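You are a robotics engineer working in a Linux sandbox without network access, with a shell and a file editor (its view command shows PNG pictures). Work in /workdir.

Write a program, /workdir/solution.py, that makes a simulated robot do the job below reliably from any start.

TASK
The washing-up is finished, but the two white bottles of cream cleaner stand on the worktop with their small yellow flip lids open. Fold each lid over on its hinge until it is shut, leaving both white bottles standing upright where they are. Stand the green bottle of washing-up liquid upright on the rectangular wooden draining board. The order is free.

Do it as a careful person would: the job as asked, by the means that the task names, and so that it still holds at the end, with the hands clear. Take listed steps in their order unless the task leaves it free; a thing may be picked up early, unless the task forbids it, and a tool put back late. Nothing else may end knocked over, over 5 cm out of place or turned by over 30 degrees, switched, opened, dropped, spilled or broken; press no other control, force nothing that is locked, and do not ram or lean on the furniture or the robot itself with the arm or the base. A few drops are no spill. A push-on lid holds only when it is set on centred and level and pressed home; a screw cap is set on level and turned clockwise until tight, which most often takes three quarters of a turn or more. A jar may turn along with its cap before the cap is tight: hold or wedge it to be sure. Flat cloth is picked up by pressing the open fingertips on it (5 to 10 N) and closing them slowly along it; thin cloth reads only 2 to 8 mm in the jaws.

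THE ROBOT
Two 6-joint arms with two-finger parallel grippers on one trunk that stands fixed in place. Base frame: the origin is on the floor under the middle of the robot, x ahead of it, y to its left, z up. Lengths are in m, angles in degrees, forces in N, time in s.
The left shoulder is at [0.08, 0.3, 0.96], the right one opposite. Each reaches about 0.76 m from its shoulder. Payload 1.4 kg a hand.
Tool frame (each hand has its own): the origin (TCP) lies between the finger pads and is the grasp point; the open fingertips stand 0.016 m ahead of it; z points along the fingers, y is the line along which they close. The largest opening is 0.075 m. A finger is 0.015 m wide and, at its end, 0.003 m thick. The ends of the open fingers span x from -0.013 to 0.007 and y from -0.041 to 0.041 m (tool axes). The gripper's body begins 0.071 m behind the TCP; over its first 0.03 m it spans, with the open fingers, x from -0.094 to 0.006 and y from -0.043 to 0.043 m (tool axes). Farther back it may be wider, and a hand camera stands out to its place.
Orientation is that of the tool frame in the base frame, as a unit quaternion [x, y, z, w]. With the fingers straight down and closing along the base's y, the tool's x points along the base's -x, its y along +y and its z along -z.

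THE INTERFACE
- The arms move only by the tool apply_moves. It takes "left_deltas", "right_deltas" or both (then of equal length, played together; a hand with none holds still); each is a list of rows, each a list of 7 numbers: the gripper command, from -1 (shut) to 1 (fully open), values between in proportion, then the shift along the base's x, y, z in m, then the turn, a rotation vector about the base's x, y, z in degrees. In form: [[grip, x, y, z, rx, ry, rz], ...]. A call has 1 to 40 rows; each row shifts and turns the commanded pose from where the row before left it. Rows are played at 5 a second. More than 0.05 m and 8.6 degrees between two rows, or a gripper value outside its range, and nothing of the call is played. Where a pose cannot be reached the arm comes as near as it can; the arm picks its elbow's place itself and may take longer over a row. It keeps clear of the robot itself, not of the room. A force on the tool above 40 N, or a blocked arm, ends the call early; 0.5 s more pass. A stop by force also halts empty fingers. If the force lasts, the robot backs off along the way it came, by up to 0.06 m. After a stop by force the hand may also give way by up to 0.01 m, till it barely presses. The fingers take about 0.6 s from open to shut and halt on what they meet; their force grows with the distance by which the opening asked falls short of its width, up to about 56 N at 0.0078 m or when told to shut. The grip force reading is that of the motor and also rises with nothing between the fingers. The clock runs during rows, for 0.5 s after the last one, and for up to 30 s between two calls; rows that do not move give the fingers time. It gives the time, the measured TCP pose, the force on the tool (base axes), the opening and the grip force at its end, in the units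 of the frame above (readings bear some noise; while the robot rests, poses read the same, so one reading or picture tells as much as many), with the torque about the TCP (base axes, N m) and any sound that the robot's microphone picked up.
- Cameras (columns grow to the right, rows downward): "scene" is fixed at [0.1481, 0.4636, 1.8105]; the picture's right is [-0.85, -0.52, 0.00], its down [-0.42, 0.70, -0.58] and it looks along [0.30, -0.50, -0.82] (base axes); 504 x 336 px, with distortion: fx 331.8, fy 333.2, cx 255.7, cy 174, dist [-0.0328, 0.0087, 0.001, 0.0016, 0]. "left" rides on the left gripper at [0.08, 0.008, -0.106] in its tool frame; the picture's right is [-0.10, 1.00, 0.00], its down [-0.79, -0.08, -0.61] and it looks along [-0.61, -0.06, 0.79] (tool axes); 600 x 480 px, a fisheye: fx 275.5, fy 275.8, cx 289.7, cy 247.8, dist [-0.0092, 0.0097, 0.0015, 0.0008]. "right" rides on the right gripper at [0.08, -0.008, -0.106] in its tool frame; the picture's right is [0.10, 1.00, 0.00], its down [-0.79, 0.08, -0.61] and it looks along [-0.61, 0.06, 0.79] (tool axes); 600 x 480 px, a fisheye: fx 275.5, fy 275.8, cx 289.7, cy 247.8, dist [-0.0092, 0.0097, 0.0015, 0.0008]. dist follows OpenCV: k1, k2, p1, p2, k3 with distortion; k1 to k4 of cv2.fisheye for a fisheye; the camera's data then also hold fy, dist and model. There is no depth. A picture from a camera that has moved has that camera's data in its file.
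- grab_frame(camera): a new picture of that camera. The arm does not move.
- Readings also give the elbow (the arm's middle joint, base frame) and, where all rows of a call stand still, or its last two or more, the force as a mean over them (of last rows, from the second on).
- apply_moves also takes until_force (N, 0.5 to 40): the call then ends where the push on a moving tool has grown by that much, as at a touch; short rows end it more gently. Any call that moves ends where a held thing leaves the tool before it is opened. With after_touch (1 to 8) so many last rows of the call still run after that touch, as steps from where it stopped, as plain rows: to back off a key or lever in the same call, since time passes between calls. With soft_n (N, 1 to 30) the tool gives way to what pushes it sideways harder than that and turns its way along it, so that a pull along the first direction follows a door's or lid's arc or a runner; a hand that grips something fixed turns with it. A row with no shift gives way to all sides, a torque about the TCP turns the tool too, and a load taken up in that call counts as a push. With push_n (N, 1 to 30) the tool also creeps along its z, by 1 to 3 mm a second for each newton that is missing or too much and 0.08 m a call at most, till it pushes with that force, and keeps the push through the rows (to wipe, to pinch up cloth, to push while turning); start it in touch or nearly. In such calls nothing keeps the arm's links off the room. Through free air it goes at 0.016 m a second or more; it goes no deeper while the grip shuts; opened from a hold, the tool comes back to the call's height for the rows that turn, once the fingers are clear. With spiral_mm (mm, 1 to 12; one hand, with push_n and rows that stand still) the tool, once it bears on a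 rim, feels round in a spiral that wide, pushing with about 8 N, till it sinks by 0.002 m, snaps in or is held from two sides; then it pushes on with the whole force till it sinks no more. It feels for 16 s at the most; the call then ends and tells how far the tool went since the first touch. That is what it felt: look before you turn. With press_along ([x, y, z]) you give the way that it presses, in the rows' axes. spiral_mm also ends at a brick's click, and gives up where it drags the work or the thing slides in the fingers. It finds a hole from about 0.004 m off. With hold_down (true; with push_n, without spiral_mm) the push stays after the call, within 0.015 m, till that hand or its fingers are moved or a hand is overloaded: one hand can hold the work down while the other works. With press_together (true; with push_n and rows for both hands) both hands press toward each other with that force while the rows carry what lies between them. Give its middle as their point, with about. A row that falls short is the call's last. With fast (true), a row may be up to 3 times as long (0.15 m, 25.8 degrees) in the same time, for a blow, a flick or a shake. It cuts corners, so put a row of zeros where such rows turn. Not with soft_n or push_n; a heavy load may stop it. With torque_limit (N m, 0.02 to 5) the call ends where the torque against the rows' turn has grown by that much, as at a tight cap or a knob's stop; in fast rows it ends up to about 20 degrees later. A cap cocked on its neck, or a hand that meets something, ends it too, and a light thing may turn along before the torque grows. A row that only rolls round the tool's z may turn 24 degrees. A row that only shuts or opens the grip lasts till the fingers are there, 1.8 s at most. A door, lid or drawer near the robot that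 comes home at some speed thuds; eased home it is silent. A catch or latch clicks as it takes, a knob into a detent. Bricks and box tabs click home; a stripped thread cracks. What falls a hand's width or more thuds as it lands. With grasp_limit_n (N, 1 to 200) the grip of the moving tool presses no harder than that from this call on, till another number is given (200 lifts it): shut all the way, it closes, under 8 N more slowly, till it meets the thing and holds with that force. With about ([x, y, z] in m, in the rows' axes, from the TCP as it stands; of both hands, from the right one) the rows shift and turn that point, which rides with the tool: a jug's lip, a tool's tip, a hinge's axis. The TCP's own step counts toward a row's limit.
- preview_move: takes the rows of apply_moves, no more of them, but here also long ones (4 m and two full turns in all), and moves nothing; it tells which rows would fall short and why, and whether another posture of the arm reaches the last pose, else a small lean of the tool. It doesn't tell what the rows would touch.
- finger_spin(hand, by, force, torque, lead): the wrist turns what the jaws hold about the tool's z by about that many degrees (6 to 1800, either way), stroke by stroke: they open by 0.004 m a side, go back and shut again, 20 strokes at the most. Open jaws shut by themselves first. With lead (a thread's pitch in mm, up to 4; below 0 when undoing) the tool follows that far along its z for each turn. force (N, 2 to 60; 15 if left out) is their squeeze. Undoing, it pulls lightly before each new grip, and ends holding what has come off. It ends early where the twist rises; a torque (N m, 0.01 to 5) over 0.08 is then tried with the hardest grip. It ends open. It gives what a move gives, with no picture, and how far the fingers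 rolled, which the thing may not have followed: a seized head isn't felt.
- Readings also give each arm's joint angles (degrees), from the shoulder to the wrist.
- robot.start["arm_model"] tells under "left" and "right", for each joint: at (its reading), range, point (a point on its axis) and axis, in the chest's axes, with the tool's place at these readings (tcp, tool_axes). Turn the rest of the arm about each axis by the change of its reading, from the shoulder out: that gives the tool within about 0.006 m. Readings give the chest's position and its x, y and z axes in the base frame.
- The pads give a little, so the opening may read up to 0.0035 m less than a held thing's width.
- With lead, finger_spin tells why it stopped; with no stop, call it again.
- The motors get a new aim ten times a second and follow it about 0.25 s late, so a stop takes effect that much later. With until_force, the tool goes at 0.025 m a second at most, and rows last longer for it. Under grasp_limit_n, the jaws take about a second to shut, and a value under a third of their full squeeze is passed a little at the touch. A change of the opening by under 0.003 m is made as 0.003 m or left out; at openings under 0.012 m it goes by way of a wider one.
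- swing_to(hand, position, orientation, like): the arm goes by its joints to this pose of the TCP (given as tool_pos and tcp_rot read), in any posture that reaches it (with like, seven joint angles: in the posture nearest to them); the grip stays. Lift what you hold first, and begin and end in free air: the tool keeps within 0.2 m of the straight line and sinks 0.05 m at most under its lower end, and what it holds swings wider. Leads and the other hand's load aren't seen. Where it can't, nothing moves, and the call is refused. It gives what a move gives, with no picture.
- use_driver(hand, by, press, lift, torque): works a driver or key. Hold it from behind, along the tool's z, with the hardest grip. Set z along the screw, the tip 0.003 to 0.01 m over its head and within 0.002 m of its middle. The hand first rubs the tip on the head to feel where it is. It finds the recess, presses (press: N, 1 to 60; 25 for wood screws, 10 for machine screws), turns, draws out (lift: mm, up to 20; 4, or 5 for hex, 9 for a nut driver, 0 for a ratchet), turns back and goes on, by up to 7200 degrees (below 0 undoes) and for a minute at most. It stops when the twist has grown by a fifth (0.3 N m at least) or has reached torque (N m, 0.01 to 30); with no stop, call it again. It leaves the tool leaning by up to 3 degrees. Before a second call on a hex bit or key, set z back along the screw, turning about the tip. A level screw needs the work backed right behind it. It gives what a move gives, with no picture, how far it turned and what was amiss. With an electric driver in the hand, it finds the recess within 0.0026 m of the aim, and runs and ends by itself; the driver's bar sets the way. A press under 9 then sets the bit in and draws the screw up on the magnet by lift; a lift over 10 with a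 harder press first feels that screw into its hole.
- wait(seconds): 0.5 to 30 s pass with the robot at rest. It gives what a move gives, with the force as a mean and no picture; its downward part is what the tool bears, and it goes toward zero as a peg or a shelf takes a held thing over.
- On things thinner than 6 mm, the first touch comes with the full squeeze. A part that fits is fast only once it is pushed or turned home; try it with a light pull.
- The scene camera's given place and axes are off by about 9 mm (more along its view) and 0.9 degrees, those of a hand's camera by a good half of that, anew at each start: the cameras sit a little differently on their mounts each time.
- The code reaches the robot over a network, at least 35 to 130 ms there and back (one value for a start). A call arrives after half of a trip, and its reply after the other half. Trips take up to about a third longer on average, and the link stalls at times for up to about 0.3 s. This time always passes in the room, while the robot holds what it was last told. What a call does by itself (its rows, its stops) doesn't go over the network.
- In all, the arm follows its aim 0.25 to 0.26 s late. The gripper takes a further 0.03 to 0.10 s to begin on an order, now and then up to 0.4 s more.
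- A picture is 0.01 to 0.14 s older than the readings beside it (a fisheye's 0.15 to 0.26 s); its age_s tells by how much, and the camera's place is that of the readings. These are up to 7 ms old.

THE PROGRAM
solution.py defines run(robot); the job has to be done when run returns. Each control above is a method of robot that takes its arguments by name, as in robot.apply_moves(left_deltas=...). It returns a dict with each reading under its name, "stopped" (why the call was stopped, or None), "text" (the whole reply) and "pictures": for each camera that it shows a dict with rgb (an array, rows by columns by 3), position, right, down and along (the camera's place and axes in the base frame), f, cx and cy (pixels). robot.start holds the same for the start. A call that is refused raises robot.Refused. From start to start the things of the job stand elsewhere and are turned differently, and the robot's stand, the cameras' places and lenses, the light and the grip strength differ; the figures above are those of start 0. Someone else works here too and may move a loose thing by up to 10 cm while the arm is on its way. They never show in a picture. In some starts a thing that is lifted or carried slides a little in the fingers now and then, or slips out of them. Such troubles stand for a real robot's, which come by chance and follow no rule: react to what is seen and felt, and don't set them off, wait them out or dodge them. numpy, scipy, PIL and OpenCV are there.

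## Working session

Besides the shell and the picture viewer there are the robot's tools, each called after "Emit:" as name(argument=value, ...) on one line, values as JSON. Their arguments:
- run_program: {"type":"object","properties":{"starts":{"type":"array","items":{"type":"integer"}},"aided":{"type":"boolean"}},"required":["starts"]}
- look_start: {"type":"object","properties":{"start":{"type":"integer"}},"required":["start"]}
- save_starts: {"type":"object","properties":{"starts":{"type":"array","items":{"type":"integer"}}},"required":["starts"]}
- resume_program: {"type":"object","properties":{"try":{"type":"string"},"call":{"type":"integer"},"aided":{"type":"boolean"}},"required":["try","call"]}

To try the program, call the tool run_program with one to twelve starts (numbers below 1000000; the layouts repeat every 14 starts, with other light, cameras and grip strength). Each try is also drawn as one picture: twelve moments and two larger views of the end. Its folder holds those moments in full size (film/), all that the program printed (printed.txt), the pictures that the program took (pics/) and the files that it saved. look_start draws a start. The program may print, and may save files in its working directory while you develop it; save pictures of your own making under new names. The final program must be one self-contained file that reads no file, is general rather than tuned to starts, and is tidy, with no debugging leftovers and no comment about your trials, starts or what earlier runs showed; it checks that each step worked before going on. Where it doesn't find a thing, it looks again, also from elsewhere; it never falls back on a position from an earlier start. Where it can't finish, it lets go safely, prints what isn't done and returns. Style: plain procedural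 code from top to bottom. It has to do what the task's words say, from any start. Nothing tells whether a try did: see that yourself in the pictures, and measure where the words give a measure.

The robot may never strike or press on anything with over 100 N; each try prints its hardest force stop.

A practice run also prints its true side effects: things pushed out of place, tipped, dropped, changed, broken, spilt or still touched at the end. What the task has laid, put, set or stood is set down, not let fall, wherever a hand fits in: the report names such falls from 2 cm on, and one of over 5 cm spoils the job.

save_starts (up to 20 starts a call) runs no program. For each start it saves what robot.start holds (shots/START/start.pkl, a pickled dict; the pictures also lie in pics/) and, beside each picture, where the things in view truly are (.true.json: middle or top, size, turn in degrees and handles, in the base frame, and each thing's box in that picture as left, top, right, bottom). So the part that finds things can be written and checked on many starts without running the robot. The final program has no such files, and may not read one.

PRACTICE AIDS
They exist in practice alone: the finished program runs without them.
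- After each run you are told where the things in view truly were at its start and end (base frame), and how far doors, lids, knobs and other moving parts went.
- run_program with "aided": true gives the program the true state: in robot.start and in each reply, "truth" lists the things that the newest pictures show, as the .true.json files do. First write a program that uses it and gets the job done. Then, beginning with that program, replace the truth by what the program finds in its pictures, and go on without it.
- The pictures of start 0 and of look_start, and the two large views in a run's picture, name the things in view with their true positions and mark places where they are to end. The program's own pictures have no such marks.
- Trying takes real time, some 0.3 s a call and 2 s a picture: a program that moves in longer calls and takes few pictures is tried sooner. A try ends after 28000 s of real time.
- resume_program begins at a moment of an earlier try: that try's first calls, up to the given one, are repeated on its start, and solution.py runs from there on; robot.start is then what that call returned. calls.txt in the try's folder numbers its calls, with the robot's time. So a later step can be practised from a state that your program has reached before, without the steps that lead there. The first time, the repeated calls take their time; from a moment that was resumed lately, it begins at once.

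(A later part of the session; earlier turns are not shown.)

View /workdir/runs/028_start64/film.png

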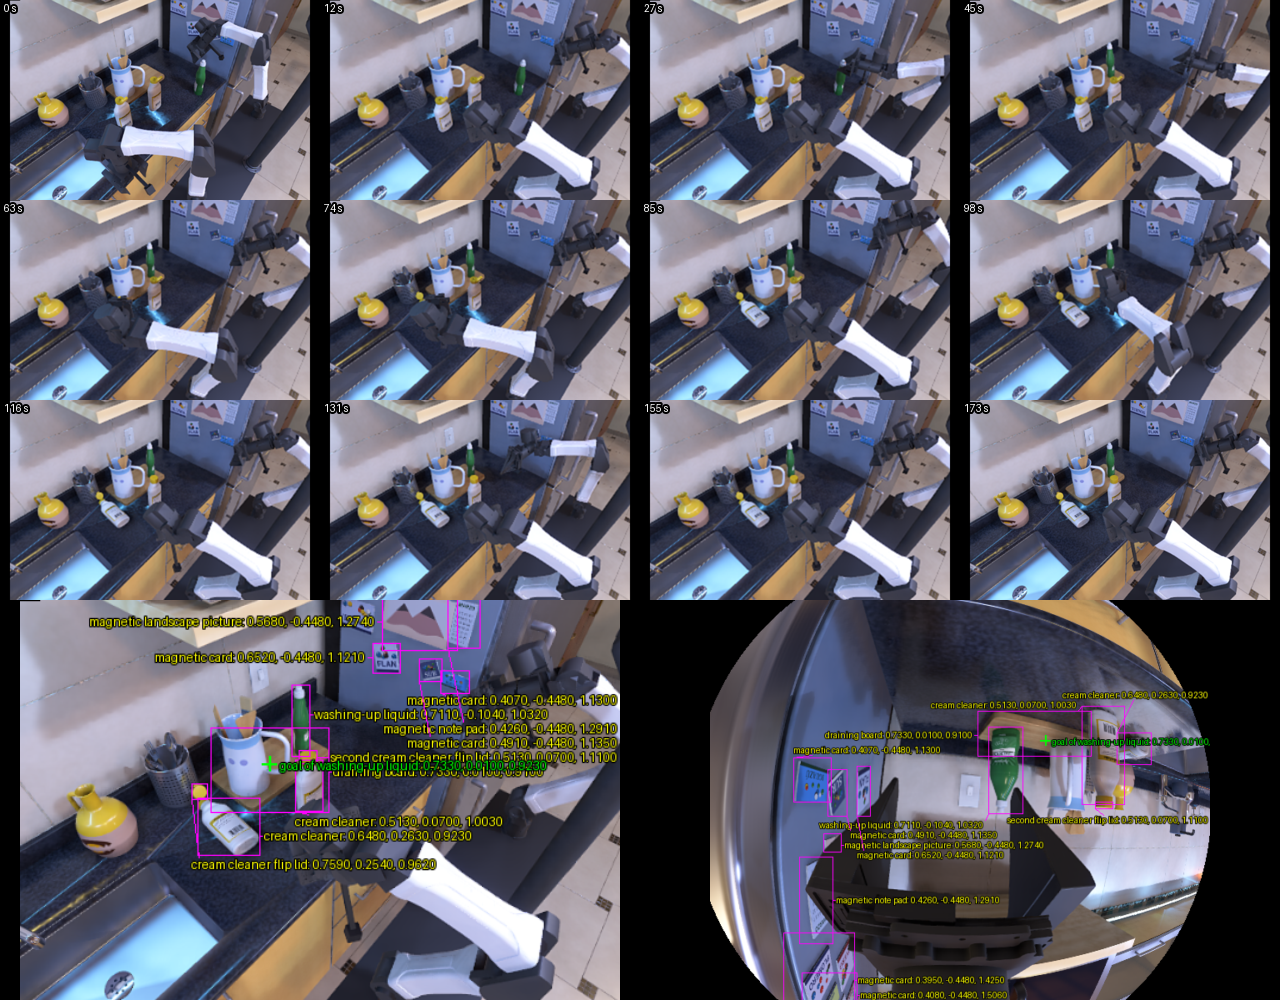

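```bash
cd /workdir; wc p1.py p2.py; ls runs | tail -30
```

```text
  336  2218 16365 p1.py
  298  1591 12719 p2.py
  634  3809 29084 total
026_start14
026_start17
026_start18
026_start28
026_start29
026_start42
027_start39
027_start40
027_start41
027_start44
027_start45
027_start46
027_start47
027_start49
027_start50
027_start51
027_start52
027_start62
028_start58
028_start59
028_start60
028_start64
028_start66
028_start67
028_start68
028_start69
028_start70
028_start71
028_start73
028_start75
```

```bash
cd /workdir; cat p2.py
```

```text
# ---------------------------------------------------------------- moving

def pointing(heading, dip):
    """Tool axes with the fingers toward the heading, dipped below level, the camera beneath."""
    return turn_by(heading * UP) @ turn_by([0, 90 + dip, 0])


def from_shoulder(arm, place):
    """Level distance and heading from the arm's shoulder to the place."""
    x, y = place[0] - 0.06, place[1] - 0.3 * arm["side"]
    return np.hypot(x, y), np.degrees(np.arctan2(y, x))


def within_reach(arm, place, height):
    """The place, drawn toward the shoulder until a level hand at this height gets over it."""
    distance, heading = from_shoulder(arm, place)
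    return place - max(0, distance - 0.708 + 0.55 * (height - 1.21)) * pointing(heading, 0)[:, 2]


def read(arm, name):
    return np.array(arm["reading"][f"{arm['hand']}_{name}"])


def pose(arm):
    return read(arm, "tool_pos"), Rotation.from_quat(read(arm, "tcp_rot")).as_matrix()


def play(arm, rows, **options):
    """Plays rows of shift and turn; tells whether they ran to their end."""
    rows = [[arm["grip"], *map(float, row)] for row in rows]
    for first in range(0, len(rows), 40):
        options[arm["hand"] + "_deltas"] = rows[first:first + 40]
        arm["reading"] = arm["robot"].apply_moves(**options)
        arm["clicked"] |= "click" in str(arm["reading"].get("heard"))
        if arm["reading"]["stopped"]:
            return False
    return True


def leg(start, end, step):
    """Rows that lead from one pose to another."""
    shift = end[0] - start[0]
    turn = Rotation.from_matrix(end[1] @ start[1].T).as_rotvec(degrees=True)
    count = int(max(np.linalg.norm(shift) / step, np.linalg.norm(turn) / 7)) + 1
    return [np.r_[shift, turn] / count] * count


def move(arm, position, axes, step=0.03, within=0.02):
    """Moves the tool by what it is read to lack, until it is within the given distance."""
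    for _ in range(4):
        if not play(arm, leg(pose(arm), (position, axes), step) + [STILL]):
            return False
        if np.linalg.norm((pose(arm)[0] - position) * [1, 1, 0.7]) < within:
            break
    return True


def set_grip(arm, grip):
    if grip != arm["grip"]:
        arm["grip"] = grip
        play(arm, [STILL] * 4)


def look(arm):
    view = view_of(arm["robot"].grab_frame(camera=arm["hand"])["pictures"][arm["hand"]])
    position, axes = pose(arm)
    if arm["mount_share"] < 0.88 and arm["grip"] == OPEN:
        mount, share = camera_mount(view, position, axes, read(arm, "grip_width"))
        if share > arm["mount_share"]:
            arm["mount"], arm["mount_share"] = mount, share
    return dict(view, position=position + axes @ arm["mount"][0], axes=arm["mount"][1] @ axes.T)


def rest(arm):
    move(arm, np.array([0.27, 0.28 * arm["side"], 1.14]), pointing(min(0, -30 * arm["side"]), 38))


def unfold(arm):
    """From hanging fingers to the resting place, keeping off the worktop's edge."""
    (x, y, z), axes = pose(arm)
    dip = -np.degrees(np.arcsin(axes[2, 2]))
    move(arm, np.array([x - 0.035, y, max(z, 0.95) + 0.06]), pointing(0, min(75, dip - 5)))
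    move(arm, np.array([min(x - 0.035, 0.4), y, 1.12]), pointing(0, 50))
    rest(arm)


def clear_heading(wanted, place, whites):
    """The heading nearest to the wanted one at which a hand at the place clears these bottles."""
    def room(heading):
        line = place[:3] + np.linspace(-0.3, 0, 31)[:, None] * pointing(heading, 0)[:, 2]
        return min([0.095] + [np.linalg.norm((line - white)[:, :2], axis=1).min() for white in whites])

    return max(wanted + np.array([0, 10, -10, 20, -20, 30, -30]), key=room)


# ---------------------------------------------------------------- the survey

def survey(left, right, foot, attempt):
    """The green bottle, the white bottles and the board. The green bottle, whose foot is at the
    given height, serves to bring the cameras' aims into agreement."""
    y, heading = LOOKOUTS[attempt % len(LOOKOUTS)]
    rest(right)
    views = [look(right), view_of(right["robot"].grab_frame(camera="scene")["pictures"]["scene"])]
    if attempt:
        move(left, np.array([0.27, y + 0.45, 1.22]), pointing(heading - 45, 38))
    views.append(look(left))
    if attempt:
        rest(left)
    move(right, np.array([0.31, y, 1.22]), pointing(heading, 38))
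    views.append(look(right))

    height = foot + GREEN_HEIGHT
    greens = [find_green(view, [0.55, -0.1, height], [0.3, 0.6, 0.06 * (view["model"] == "fisheye")])
              for view in views]
    green = next((greens[i] for i in (3, 0, 2, 1) if greens[i] is not None), None)
    if green is not None:
        if greens[0] is not None and np.linalg.norm(greens[0][:2] - green[:2]) > 0.03:
            return None, [], None
        views = [aimed(view, seen[:3] - 0.1 * UP, np.r_[green[:2], height - 0.1])
                 for view, seen in zip(views, greens) if seen is not None]
    return green, find_whites(views), find_board(views)


# ---------------------------------------------------------------- the green bottle

def grasp_green(arm, green, whites):
    """Closes in on the bottle, look by look, and takes its cap; tells whether it is held."""
    for gap, dip, span in [(0.14, 30, 0.12), (0.075, 0, 0.03)] + [(0, 0, 0.015)] * 3:
        heading = clear_heading(from_shoulder(arm, green)[1], green, whites)
        place = green[:3] - gap * pointing(heading, 0)[:, 2] + (0.025 if dip else -0.002) * UP
        if not move(arm, place, pointing(heading, dip), 0.03 if gap else 0.015, 0.003 + gap / 10):
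            return False
        seen = find_green(look(arm), green[:3], [span, span, min(span, 0.03)])
        if seen is None or np.linalg.norm(seen[:2] - green[:2]) > 0.035:
            return False
        green = seen
        if np.linalg.norm(green[:3] - pose(arm)[0]) < 0.009:
            set_grip(arm, SHUT)
            return 0.022 < read(arm, "grip_width") < 0.036
    return False


def route(start, end, whites):
    """Places from start to end that keep off the white bottles."""
    places = np.linspace(start, end, 7)
    for white in whites:
        away = (places[1:-1] - white) * [1, 1, 0]
        places[1:-1] += unit(away) * np.maximum(0.13 - np.linalg.norm(away, axis=1), 0)[:, None]
    return places


def carry_green(arm, spot, higher, whites):
    """Lifts the held bottle, carries it low to the spot, which lies so much higher, and stands it
    there; tells whether it got there. It is one sweep, because the soft arm hangs so far below its
    aim under the load that a pause can count as a blocked arm."""
    aim, rows = pose(arm), []
    height = aim[0][2]
    places = route(aim[0], np.r_[within_reach(arm, spot, height + LIFT + SAG)[:2], height], whites)
    stations = [(places[0], 0, 1, 0.022),
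                *((place, LIFT, 1, 0.02) for place in places),
                (places[-1], higher, 0.8, 0.011),
                (places[-1], higher, -0.1, 0.015)]
    for place, rise, load, step in stations:
        heading = clear_heading(from_shoulder(arm, place)[1], place, whites)
        before, aim = aim, (place + (rise + load * SAG) * UP, pointing(heading, -load * DROOP))
        rows += leg(before, aim, step)
    play(arm, rows)
    return read(arm, "grip_width") > 0.02 and np.linalg.norm(pose(arm)[0] - aim[0]) < 0.045


def let_go(arm):
    """Opens the hand by halves, draws it back along its fingers and rests it."""
    if arm["grip"] == SHUT:
        set_grip(arm, 0.1)
    set_grip(arm, OPEN)
    position, axes = pose(arm)
    back = np.clip(position[0] - 0.34, 0.05, 0.4) * unit(axes[:, 2] * [-1, -1, 0])
    move(arm, position + back, axes)
    rest(arm)


def stand_green(left, right):
    """Stands the green bottle on the board; gives whether it stands there, and the white bottles."""
    foot, misses, whites, free = WORKTOP, 0, [], np.zeros(3)
    for _ in range(12):
        green, found, board = survey(left, right, foot, misses)
        whites = max(found, whites, key=len)
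        if green is None or board is None or (len(whites) < 2 and misses < 2):
            misses += 1
            continue
        middle, along = board
        free = along if along @ free >= 0 else -along
        nearer = np.cross(UP, free) * -np.sign(np.cross(UP, free)[0])
        if np.all(np.abs(np.array([free, nearer]) @ (green[:3] - middle)) < BOARD[:2] / 2 - 0.02):
            return True, whites
        spot = min((middle + a * free + b * nearer for a, b in SPOTS),
                   key=lambda place: max(from_shoulder(right, place)[0], 0.69))
        if grasp_green(right, green, whites) and carry_green(right, spot, BOARD_TOP - foot, whites):
            foot = BOARD_TOP
        let_go(right)
    return False, whites


# ---------------------------------------------------------------- the lids

def tip_to(arm, cap, offset, axes, step=0.03, within=0.02):
    """Brings the shut fingers' tip to an offset from the cap, given in the cap's own axes."""
    return move(arm, cap[:3] + frame_of(cap) @ offset - axes @ TIP, axes, step, within)


def look_at_cap(arm, cap, span):
    return find_cap(look(arm), cap[:3], [span, span, min(span, 0.045)], cap[5], (5, 60, 120))


def fold_lid(arm, cap, axes):
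    """Pushes the open lid from behind over its hinge, until it lies on its catch."""
    return (tip_to(arm, cap, [-0.065, 0, 0.022], axes, within=0.004)
            and tip_to(arm, cap, [-0.02, 0, 0.026], axes, 0.005)
            and tip_to(arm, cap, [0.006, 0, 0.022], axes, 0.005, 0.004)
            and tip_to(arm, cap, [0.008, 0, 0.01], axes, 0.005))


def snap_lid(arm, cap, axes):
    """Snaps the folded lid into its catch by a short push from above, brisker each time."""
    for stroke in STROKES:
        tip_to(arm, cap, ABOVE_LID, axes, within=0.008)
        if arm["clicked"]:
            return
        seen = look_at_cap(arm, cap, 0.012)
        if seen is None or not 1.5 < seen[6] < 45 or np.linalg.norm(seen[:2] - cap[:2]) > 0.015:
            return
        cap = np.r_[seen[:3], cap[3:]]
        if tip_to(arm, cap, ABOVE_LID, axes, within=0.003):
            down = np.r_[-stroke * UP, 0, 0, 0]
            play(arm, [down, STILL, -down], fast=True)


def shut_lid(arm, place, others):
    """Shuts the lid of the white bottle near the place; tells whether it is shut."""
    heading = clear_heading(from_shoulder(arm, place)[1], place, others)
    move(arm, place - 0.15 * pointing(heading, 0)[:, 2] + 0.05 * UP, pointing(heading, 28))
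    cap = look_at_cap(arm, np.r_[place, 0, 0, 0], 0.06)
    if cap is None:
        return False

    # With the hand side-on, the wrist gives way least under a downward push.
    axes = pointing(clear_heading(from_shoulder(arm, cap)[1] - 40 * arm["side"], cap, others), 8)
    beside = np.array([-0.055, 0, 0.035]) - 0.05 * axes[:, 2]
    tip_to(arm, cap, beside, axes, within=0.006)
    cap = look_at_cap(arm, cap, 0.035)
    if cap is None:
        return False
    set_grip(arm, TOGETHER)
    arm["clicked"] = False
    if cap[6] < 30 or fold_lid(arm, cap, axes):
        snap_lid(arm, cap, axes)
    tip_to(arm, cap, ABOVE_LID, axes)
    tip_to(arm, cap, beside + 0.01 * UP, axes)
    cap = look_at_cap(arm, cap, 0.02)
    return cap is not None and cap[6] < (8 if arm["clicked"] else 1.5)


def shut_lids(left, right, whites, standing):
    """Shuts the left lid, then the right one; gives the names of those that stay open."""
    still_open = []
    for index, name in enumerate(("left", "right")):
        for attempt in range(4):
            if attempt or len(whites) < 2:
                found = survey(left, right, BOARD_TOP if standing else WORKTOP, attempt)[1]
                whites = max(found, whites, key=len)
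                rest(right)
            if index >= len(whites):
                continue
            place, others = whites[index], whites[:index] + whites[index + 1:]
            arm = right if index and standing and from_shoulder(right, place)[0] < 0.6 else left
            shut = shut_lid(arm, place, others)
            rest(arm)
            set_grip(arm, OPEN)
            if shut:
                break
        else:
            still_open.append(name)
    return still_open


def run(robot):
    left, right = (dict(robot=robot, hand=hand, side=side, reading=robot.start, grip=OPEN,
                        mount_share=-1, clicked=False) for hand, side in (("left", 1), ("right", -1)))
    unfold(right)
    unfold(left)
    standing, whites = stand_green(left, right)
    rest(right)
    if not standing:
        print("Not done: the green bottle does not stand on the draining board.")
    for name in shut_lids(left, right, whites, standing):
        print(f"Not done: the lid of the {name} white bottle is not shut.")
```

```bash
cd /workdir; cat p1.py
```

```text
"""Stands the washing-up liquid on the draining board and shuts the two flip lids."""
import cv2
import numpy as np
from scipy.ndimage import map_coordinates
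from scipy.spatial import ConvexHull
from scipy.spatial.transform import Rotation

UP = np.array([0.0, 0.0, 1.0])
WORKTOP = 0.90
BOARD = np.array([0.34, 0.20, 0.02])
BOARD_TOP = WORKTOP + BOARD[2]

# A bottle's place is the middle of the top of its neck (green) or of its collar (white).
GREEN_HEIGHT = 0.196
WHITE_HEIGHT = 0.205
CAP_RADIUS = 0.0191
HINGE = np.array([-0.02, 0.0, 0.002])

# Sections through the green bottle: depth below its place, half width, half thickness.
GREEN_SECTIONS = np.array([
    [0.196, 0.0317, 0.0194], [0.193, 0.0382, 0.0244], [0.166, 0.0396, 0.0250],
    [0.146, 0.0373, 0.0213], [0.123, 0.0342, 0.0195], [0.096, 0.0392, 0.0249],
    [0.081, 0.0396, 0.0246], [0.066, 0.0377, 0.0240], [0.046, 0.0290, 0.0188],
    [0.026, 0.0199, 0.0162], [0.011, 0.0133, 0.0129], [0.000, 0.0116, 0.0120]])

# Outline of a finger as its hand's camera sees it, in tool axes from the pad's face.
FINGER = np.array([
    [-0.0395, 0.0, -0.03], [-0.0057, 0.0, 0.0175], [0.0069, 0.0, 0.016],
    [0.0069, 0.0024, 0.016], [0.0084, 0.0062, -0.0126], [0.0084, 0.0177, -0.04]])

# What a white bottle shows: (colour, present or not, weight, points). A point is given from
# the bottle's place as (toward the camera, sideways, up) and is mirrored to the other side.
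COLLAR = [
    ("yellow", True, 1.0, [(.018, .004, -.004), (.018, .004, -.011),
                           (.012, .015, -.004), (.012, .015, -.011)]),
    ("yellow", False, 1.0, [(0, .023, -.005), (0, .023, -.011), (0, .028, -.011)]),
    ("pale", True, 1.0, [(.018, .004, -.019), (.013, .012, -.021), (.02, .008, -.03)])]
BODY = [
    ("pale", True, 0.8, [(.02, .012, -.05), (.02, .012, -.1), (.02, .012, -.14)]),
    ("pale", True, 0.5, [(.022, .01, -.196)]),
    ("pale", False, 0.3, [(.045, .01, -.21)])]

OPEN, TOGETHER, SHUT = 1.0, -0.95, -1.0
STILL = np.zeros(6)
TIP = np.array([0.007, 0.0, 0.016])
LOOKOUTS = [(-0.2, 5), (-0.27, 12), (-0.12, -5)]    # the right hand's y and heading
SPOTS = [(0.09, 0.025), (0.1, 0.04), (0.115, 0.05)]  # along and across the board from its middle
LIFT = 0.048
SAG, DROOP = 0.062, 10.5    # how far the arm sinks and the wrist dips under the green bottle
ABOVE_LID = np.array([0.009, 0.0, 0.05])
STROKES = (0.06, 0.075, 0.09, 0.105, 0.12, 0.135, 0.149)


# ---------------------------------------------------------------- pictures

def unit(vectors):
    return vectors / (np.linalg.norm(vectors, axis=-1, keepdims=True) + 1e-12)


def turn_by(vector):
    """Rotation matrix of a rotation vector in degrees."""
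    return Rotation.from_rotvec(vector, degrees=True).as_matrix()


def ramp(values, low, high):
    return np.clip((values - low) / (high - low), 0, 1)


def sample(image, pixels):
    """The image's values at the pixels; not a number outside it."""
    return map_coordinates(image, [pixels[..., 1], pixels[..., 0]], order=1, cval=np.nan)


def project(view, points):
    x, y, z = np.moveaxis((points - view["position"]) @ view["axes"].T, -1, 0)
    k = view["dist"]
    if view["model"] == "fisheye":
        radius = np.hypot(x, y) + 1e-12
        angle = np.arctan2(radius, z)
        scale = angle * np.polyval([k[3], k[2], k[1], k[0], 1], angle ** 2) / radius
    else:
        scale = np.polyval([k[1], k[0], 1], (x * x + y * y) / z ** 2) / z
    return np.stack([x * scale * view["f"] + view["cx"], y * scale * view["fy"] + view["cy"]], -1)


def view_of(picture):
    """A picture with its camera's axes and a map from 0 to 1 for each colour."""
    r, g, b = np.moveaxis(cv2.GaussianBlur(picture["rgb"].astype(np.float32), (0, 0), 0.8), 2, 0)
    top = np.maximum(r, np.maximum(g, b))
    green = ramp((g - np.maximum(r, 0.3 * r + 0.7 * b)) / (g + 12), 0.05, 0.15)
    yellowish = (np.minimum(r, g) - b) / (top + 12)
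    yellow = ramp(yellowish, 0.26, 0.40)
    pale = ramp(top, 70, 110) * (1 - yellow) * (1 - green)
    warmth = (r - b) / (r + 12)
    wood = (ramp(warmth, 0.10, 0.17) * ramp(g / (r + 1), 0.99, 0.94)
            * ramp((g - b) / (r + 12), 0.35, 0.28) * ramp(r, 60, 90))
    dark = ramp(top, 115, 85) * ramp(warmth, 0.17, 0.10) * (1 - green)
    axes = np.array([picture["right"], picture["down"], picture["along"]])
    return dict(picture, axes=axes, green=green, yellowish=yellowish, yellow=yellow, pale=pale,
                wood=wood, dark=dark)


def solve(misfit, start, spread, widths):
    """Robust least squares that keeps near the start; widths are the inlier bands in turn."""
    start, spread = np.array(start, float), np.array(spread, float)
    values = start.copy()
    for width in np.repeat(widths, 2):
        errors = misfit(values)
        slopes = np.array([(misfit(values + d / 100) - errors) * 100 for d in np.diag(spread)])
        weights = 1 / (width + errors ** 2 / width) ** 2
        normal = (slopes * weights) @ slopes.T + np.eye(len(values))
        pull = (start - values) / spread - slopes @ (weights * errors)
        values += spread * np.linalg.solve(normal, pull)
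    return values, misfit(values)


def camera_mount(view, position, axes, opening):
    """Place and axes of a hand's camera in its tool frame, from the open fingers' outline."""
    origin, frame = (view["position"] - position) @ axes, view["axes"] @ axes
    points, ways = [], []
    for side in (1, -1):
        corners = FINGER * [1, side, 1] + [0, side * opening / 2, 0]
        for a, b, count in zip(corners, corners[1:], (14, 3, 2, 10, 12)):
            points += [a + (b - a) * (i + 0.5) / count for i in range(count)]
            ways += [side * (b - a)] * count
    points, ways = np.array(points), np.array(ways)
    grey = cv2.GaussianBlur(view["rgb"].max(2).astype(np.float32), (0, 0), 0.8)
    soft = cv2.GaussianBlur(np.sqrt(grey), (0, 0), 2)

    def camera(error):
        return dict(view, position=origin + error[:3] @ frame, axes=frame @ turn_by(error[3:]).T)

    def outline(error):
        trial = camera(error)
        pixels = project(trial, points)
        along = unit(project(trial, points + ways / 100) - pixels)
        return pixels, along[:, ::-1] * [1, -1]

    def contrast(error):
        pixels, out = outline(error)
        rise = sample(soft, pixels + 5 * out) - sample(soft, pixels - 5 * out)
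        return np.nansum(np.minimum(rise, 3))

    across, deep = np.linspace(-0.018, 0.018, 13), np.linspace(-0.042, 0.042, 15)
    error = max((np.array([x, y, z, 0, 0, 0]) for x in across for y in across for z in deep),
                key=contrast)
    for reach in (10, 6, 3):
        pixels, out = outline(error)
        steps = np.arange(-reach, reach, 0.1)[:, None, None]
        rise = np.nan_to_num(sample(grey, pixels + (steps + 1) * out)
                             - sample(grey, pixels + (steps - 1) * out))
        edges, clear = pixels + steps[rise.argmax(0), 0] * out, rise.max(0) > 8
        error, left = solve(lambda e: ((outline(e)[0] - edges) * out).sum(1)[clear], error,
                            [0.02, 0.02, 0.03, 0.2, 0.2, 0.2], (reach / 2, reach / 4))
    found = camera(error)
    return (found["position"], found["axes"]), np.sum(np.abs(left) < 1) / len(points)


# ---------------------------------------------------------------- finding things

def grid(middle, span, step):
    ranges = [np.arange(m - s, m + s + 1e-6, step) for m, s in zip(middle, span)]
    return np.stack(np.meshgrid(*ranges, indexing="ij"), -1)


def probe(view, colour, places, points):
    """The colour's map at points given from each place as (toward the camera, sideways, up)."""
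    toward = unit((view["position"] - places) * [1, 1, 0])
    frames = np.stack([toward, np.cross(UP, toward), np.tile(UP, (len(places), 1))], 1)
    points = np.vstack([points, np.array(points) * [1, -1, 1]])
    return sample(view[colour], project(view, places[:, None] + points @ frames))


def likeness(view, pattern, places):
    """How well, from 0 to 1, the view shows the pattern at each of the places."""
    likely = sample(view["yellow"], project(view, places - 0.007 * UP)) > 0.5
    scores = likely.astype(float)
    for colour, present, weight, points in pattern:
        shown = probe(view, colour, places[likely], points)
        agreement = np.nan_to_num(shown if present else 1 - shown, nan=0.6).mean(1)
        scores[likely] *= 1 - weight * (1 - agreement)
    return scores


def edge_points(view, mask):
    """The rims of a mask's patches, to a fraction of a pixel."""
    mask = mask.astype(np.uint8)
    rims = cv2.findContours(mask, cv2.RETR_EXTERNAL, cv2.CHAIN_APPROX_NONE)[0]
    pixels = np.vstack(rims)[:, 0].astype(float)
    soft = cv2.GaussianBlur(mask.astype(np.float32), (0, 0), 1.5)
    out = unit(np.stack([sample(soft, pixels - d) - sample(soft, pixels + d) for d in np.eye(2)], 1))
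    steps = np.arange(-3, 4.1, 0.5)
    lines = pixels + steps[:, None, None] * np.nan_to_num(out)
    shades = np.stack([sample(view["rgb"][..., i].astype(np.float32), lines) for i in range(3)], -1)
    change = shades[-1] - shades[0]
    passed = np.clip(((shades - shades[0]) * change).sum(2) / ((change ** 2).sum(1) + 1e-6), 0, 1)
    edges = pixels + (steps[-1] - 0.25 * (passed[1:] + passed[:-1]).sum(0))[:, None] * out
    return edges[np.isfinite(edges).all(1)]


def ring(a, b, height, x=0.0):
    angles = np.linspace(0, 2 * np.pi, 32, endpoint=False)
    return np.c_[x + a * np.cos(angles), b * np.sin(angles), np.full(32, height)]


def drum(radius, low, high, x=0.0):
    return np.vstack([ring(radius, radius, low, x), ring(radius, radius, high, x)])


def green_shape(values, from_above):
    """Convex pieces of the green body, and the white cap where it hides some of them."""
    rings = [ring(a, b, -depth) for depth, a, b in GREEN_SECTIONS]
    pieces = [np.vstack(rings[i:j + 1]) for i, j in ((0, 4), (4, 5), (5, 9), (9, 10), (10, 11))]
    return pieces, [drum(0.0145, 0, 0.016)] if from_above else []


def cap_shape(values, from_above):
    """Collar and lid of a white bottle, and the neck where it hides some of them."""
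    lid = drum(CAP_RADIUS, -0.0018, 0.0076, 0.0194) @ turn_by([0, -values[6], 0]).T + HINGE
    return [drum(CAP_RADIUS, -0.0139, -0.0006), lid], [] if from_above else [drum(0.0185, -0.04, -0.0139)]


def frame_of(values):
    """Axes of a fitted thing; its values are place, lean about x and y, heading, lid angle."""
    return turn_by([values[3], values[4], 0]) @ turn_by(values[5] * UP)


def outline_distance(view, shape, values, pixels):
    """How far the pixels lie outside what is visible of the shape."""
    frame = frame_of(values)

    def beyond(piece):
        sides = ConvexHull(project(view, values[:3] + piece @ frame.T)).equations
        return (pixels @ sides[:, :2].T + sides[:, 2]).max(1)

    pieces, covers = shape(values, view["position"][2] > values[2])
    distance = np.min([beyond(piece) for piece in pieces], 0)
    return np.max([distance] + [-beyond(cover) for cover in covers], 0)


def fit(view, edges, shape, start, spread, slack):
    """Fits the shape to edge points up to slack (m) off; also gives how many of them agree."""
    start = np.array(start, float)
    slack *= view["f"] / np.linalg.norm(start[:3] - view["position"])
    edges = edges[np.abs(outline_distance(view, shape, start, edges)) < 2 * slack]
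    values, left = solve(lambda v: outline_distance(view, shape, v, edges), start, spread,
                         np.geomspace(slack, 0.8, 5))
    return values, np.sum(np.abs(left) < 1.5)


def best_fit(view, edges, shape, starts, spread, slacks):
    """The best of the fits from these starts, and the length of outline that agrees with it."""
    values, count = max((fit(view, edges, shape, start, spread, slack)
                         for start in starts for slack in slacks), key=lambda found: found[1])
    return values, count * np.linalg.norm(values[:3] - view["position"]) / view["f"]


def find_green(view, near, span):
    """Place, lean and heading of the green bottle within near +- span, or None."""
    places = grid(near, span, 0.006).reshape(-1, 3)
    places = places[sample(view["green"], project(view, places - 0.04 * UP)) > 0.5]
    if not len(places):
        return None
    depths = np.linspace(0.004, GREEN_HEIGHT - 0.002, 20)
    widths = np.interp(depths, GREEN_SECTIONS[::-1, 0], GREEN_SECTIONS[::-1, 1:].mean(1))
    points = [(0.5 * w, share * w, -d) for d, w in zip(depths, widths) for share in (0.25, 0.75)]
    label = np.tile(np.repeat(depths > 0.1, 2), 2) * probe(view, "pale", places, points)
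    evidence = np.nansum(2 * probe(view, "green", places, points) - 1 + label, 1)
    rays = places - view["position"]
    ray = rays[np.argmax(evidence / (rays ** 2).sum(1))]
    starts = [view["position"] + ray * stretch for stretch in (1, 1.15, 1.3)] + [near]
    starts = [[*start, 0, 0, heading] for start in starts for heading in (30, 90, 150)
              if np.all(np.abs(np.subtract(start, near)) < np.add(span, 0.01))]
    spread = [0.02, 0.02, span[2] / 3 + 0.002, 2, 0.5, 40]
    edges = edge_points(view, view["green"] > 0.5)
    values, length = best_fit(view, edges, green_shape, starts, spread, [0.008])
    return values if length > (0.15 if span[0] > 0.2 else 0.09) else None


def find_cap(view, near, span, heading, angles):
    """Place, lean, heading and lid angle of a white bottle's cap, or None."""
    places = grid(near, span, 0.003).reshape(-1, 3)
    scores = likeness(view, COLLAR, places)
    if scores.max() < 0.4:
        return None
    best = places[scores.argmax()]
    beside = np.linalg.norm(np.cross(places - best, unit(best - view["position"])), axis=1)
    place = places[(beside < 0.01) & (scores > 0.9 * scores.max())].mean(0)
    starts = [[*start, 0, 0, heading, angle] for start in (place, near) for angle in angles
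              if np.linalg.norm(start - place) < 0.02]
    spread = [0.015, 0.015, 0.015, 3, 3, 5, 20]
    edges = np.vstack([edge_points(view, view["yellowish"] > level) for level in (0.33, 0.16)])
    values, length = best_fit(view, edges, cap_shape, starts, spread, [0.004, 0.0015])
    return values if length > 0.1 else None


def aimed(view, seen, true):
    """The view with its camera turned so that the point seen at one place lies at the other."""
    turn = np.cross(unit(seen - view["position"]), unit(true - view["position"]))
    return dict(view, axes=view["axes"] @ turn_by(np.degrees(turn)).T)


def find_whites(views):
    """Places of the (up to two) white bottles on which the views agree best, from the left."""
    places = grid([0.55, 0, WORKTOP + WHITE_HEIGHT], [0.22, 0.6, 0.016], 0.004)
    total = 0
    for view in views:
        scores = likeness(view, COLLAR + BODY, places.reshape(-1, 3)).reshape(places.shape[:3])
        total += cv2.GaussianBlur(cv2.dilate(scores.max(2), np.ones((7, 7))), (0, 0), 2) / len(views)
    places, found = places.mean(2), []
    while len(found) < 2 and total.max() > 0.2:
        found.append(places[np.unravel_index(total.argmax(), total.shape)])
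        total[np.linalg.norm(places - found[-1], axis=2) < 0.08] = 0
    return sorted(found, key=lambda place: -place[1])


def find_board(views):
    """Middle of the board and the way along it to the half that is free, or None."""
    cells = grid([0.7, 0, WORKTOP + BOARD[2] / 2], [0.3, 0.65, 0], 0.005)[:, :, 0]
    wood, dark = (np.array([np.nan_to_num(sample(view[colour], project(view, cells))) for view in views])
                  for colour in ("wood", "dark"))
    offsets = grid([0, 0, 0], [0.2, 0.2, 0], 0.005)[:, :, 0]
    ways = [turn_by(heading * UP)[0] for heading in range(0, 180, 3)]
    scores = []
    for way in ways:
        cover = (np.abs(offsets @ way) < BOARD[0] / 2) & (np.abs(offsets @ np.cross(UP, way)) < BOARD[1] / 2)
        scores.append(cv2.filter2D((wood - dark).mean(0), -1, cover / cover.sum(), borderType=cv2.BORDER_CONSTANT))
    scores = np.array(scores)
    best = np.unravel_index(scores.argmax(), scores.shape)
    good = cells[scores[best[0]] > 0.97 * scores.max()]
    if scores.max() < 0.15:
        return None
    middle, way = good.mean(0), ways[best[0]]
    bare = [wood.mean(0)[np.linalg.norm(cells - middle - side * 0.09 * way, axis=2) < 0.05].mean()
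            for side in (1, -1)]
    return middle, way if bare[0] > bare[1] else -way
```

```bash
cd /workdir; ls runs/028_start64 runs/028_start64/pics | head -100; cat dbg.py; sed -n 30,50p runs/028_start64/calls.txt | cut -c1-260
```

```text
runs/028_start64:
calls.txt
film
film.png
log.txt
pics
printed.txt
solution.py
v100.pkl
v101.pkl
v103.pkl
v106.pkl
v109.pkl
v11.pkl
v111.pkl
v114.pkl
v117.pkl
v12.pkl
v13.pkl
v15.pkl
v17.pkl
v19.pkl
v22.pkl
v30.pkl
v31.pkl
v32.pkl
v34.pkl
v37.pkl
v39.pkl
v46.pkl
v49.pkl
v53.pkl
v54.pkl
v56.pkl
v59.pkl
v62.pkl
v64.pkl
v72.pkl
v78.pkl
v82.pkl
v85.pkl
v93.pkl
v96.pkl

runs/028_start64/pics:
000_left.json
000_left.png
000_right.json
000_right.png
000_scene.json
000_scene.png
013_right.json
013_right.png
014_scene.json
014_scene.png
015_left.json
015_left.png
017_right.json
017_right.png
020_right.json
020_right.png
022_right.json
022_right.png
026_right.json
026_right.png
036_right.json
036_right.png
037_scene.json
037_scene.png
038_left.json
038_left.png
040_right.json
040_right.png
044_left.json
044_left.png
046_left.json
046_left.png
055_left.json
055_left.png
059_left.json
059_left.png
064_right.json
064_right.png
065_scene.json
065_scene.png
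067_left.json
067_left.png
071_right.json
071_right.png
075_left.json
075_left.png
077_left.json
077_left.png
087_left.json
087_left.png
094_left.json
094_left.png
099_right.json
099_right.png
103_right.json


import pickle as _pk
np.set_printoptions(precision=4, suppress=True, linewidth=200)
_LOG = open("log.txt", "w")
def note(*a):
    print(*a, file=_LOG, flush=True)
class _Spy:
    def __init__(self, robot):
        self.robot, self.start, self.last, self.n, self.k = robot, robot.start, robot.start, 0, 0
    def tr(self, r):
        out = ""
        for t in r.get("truth") or []:
            if t["name"] == "washing-up liquid":
                out += " G %s tilt %s foot %s" % (t["centre"], t["tilt"], t["foot_top_z"][0])
            if "flip lid" in t["name"] and "now" in t:
                out += " %s %s%s" % ("L2" if "second" in t["name"] else "L1", t["now"], t["pivot"])
        return out
    def apply_moves(self, **kw):
        r = self.last = self.robot.apply_moves(**kw); self.k += 1
        for h in ("left", "right"):
            if h + "_deltas" in kw:
                rows = np.array(kw[h + "_deltas"]); R = Rotation.from_quat(r[h + "_tcp_rot"]).as_matrix()
                note("%3d t%.1f %s n%d g%.2f d%s r%s -> %s y%.1f d%.1f r%.1f F%s w%.4f/%.0f" % (
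                    self.k, r["time"], h[0], len(rows), rows[-1, 0], np.round((rows[0, 1:4] if kw.get("fast") else rows[:, 1:4].sum(0)) * 1000).astype(int), np.round(rows[:, 4:].sum(0)).astype(int),
                    np.array(r[h + "_tool_pos"]), np.degrees(np.arctan2(R[1, 2], R[0, 2])), -np.degrees(np.arcsin(R[2, 2])), np.degrees(np.arcsin(R[2, 1])),
                    np.round(r[h + "_wrist_force"]).astype(int), r[h + "_grip_width"], r[h + "_grasp_force"]),
                    "TAP" if kw.get("fast") else "", r["stopped"] or "", r.get("heard") or "", self.tr(r))
        return r
    def grab_frame(self, camera):
        r = self.robot.grab_frame(camera=camera); self.k += 1
        _pk.dump(dict(pic=r["pictures"][camera], truth=r.get("truth"), r={k: v for k, v in self.last.items() if k not in ("pictures", "text", "truth")}), open("v%d.pkl" % self.k, "wb"))
        note("%3d picture %s" % (self.k, camera))
        return r
    def __getattr__(self, name):
        self.k += 1
        return getattr(self.robot, name)
def _logged(f):
    def g(*a, **k):
        out = f(*a, **k); note("    ", f.__name__, out[1] if f.__name__ == "camera_mount" else out); return out
    return g
for _n in ("find_green", "find_cap", "find_whites", "find_board", "camera_mount"):
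    globals()[_n] = _logged(globals()[_n])
_run = run
def run(robot):
    _run(_Spy(robot))
30 48.4 s grab_frame
31 48.5 s grab_frame
32 48.6 s grab_frame
33 50.2 s apply_moves
34 50.3 s grab_frame
35 55.7 s apply_moves
36 57.5 s apply_moves
37 57.6 s grab_frame
38 60.2 s apply_moves
39 60.4 s grab_frame
40 62.7 s apply_moves
41 63.9 s apply_moves
42 66.7 s apply_moves
43 68.8 s apply_moves
44 70.2 s apply_moves
45 71.4 s apply_moves
46 71.5 s grab_frame
47 72.5 s apply_moves
48 74.2 s apply_moves
49 74.3 s grab_frame
50 76.3 s apply_moves
```

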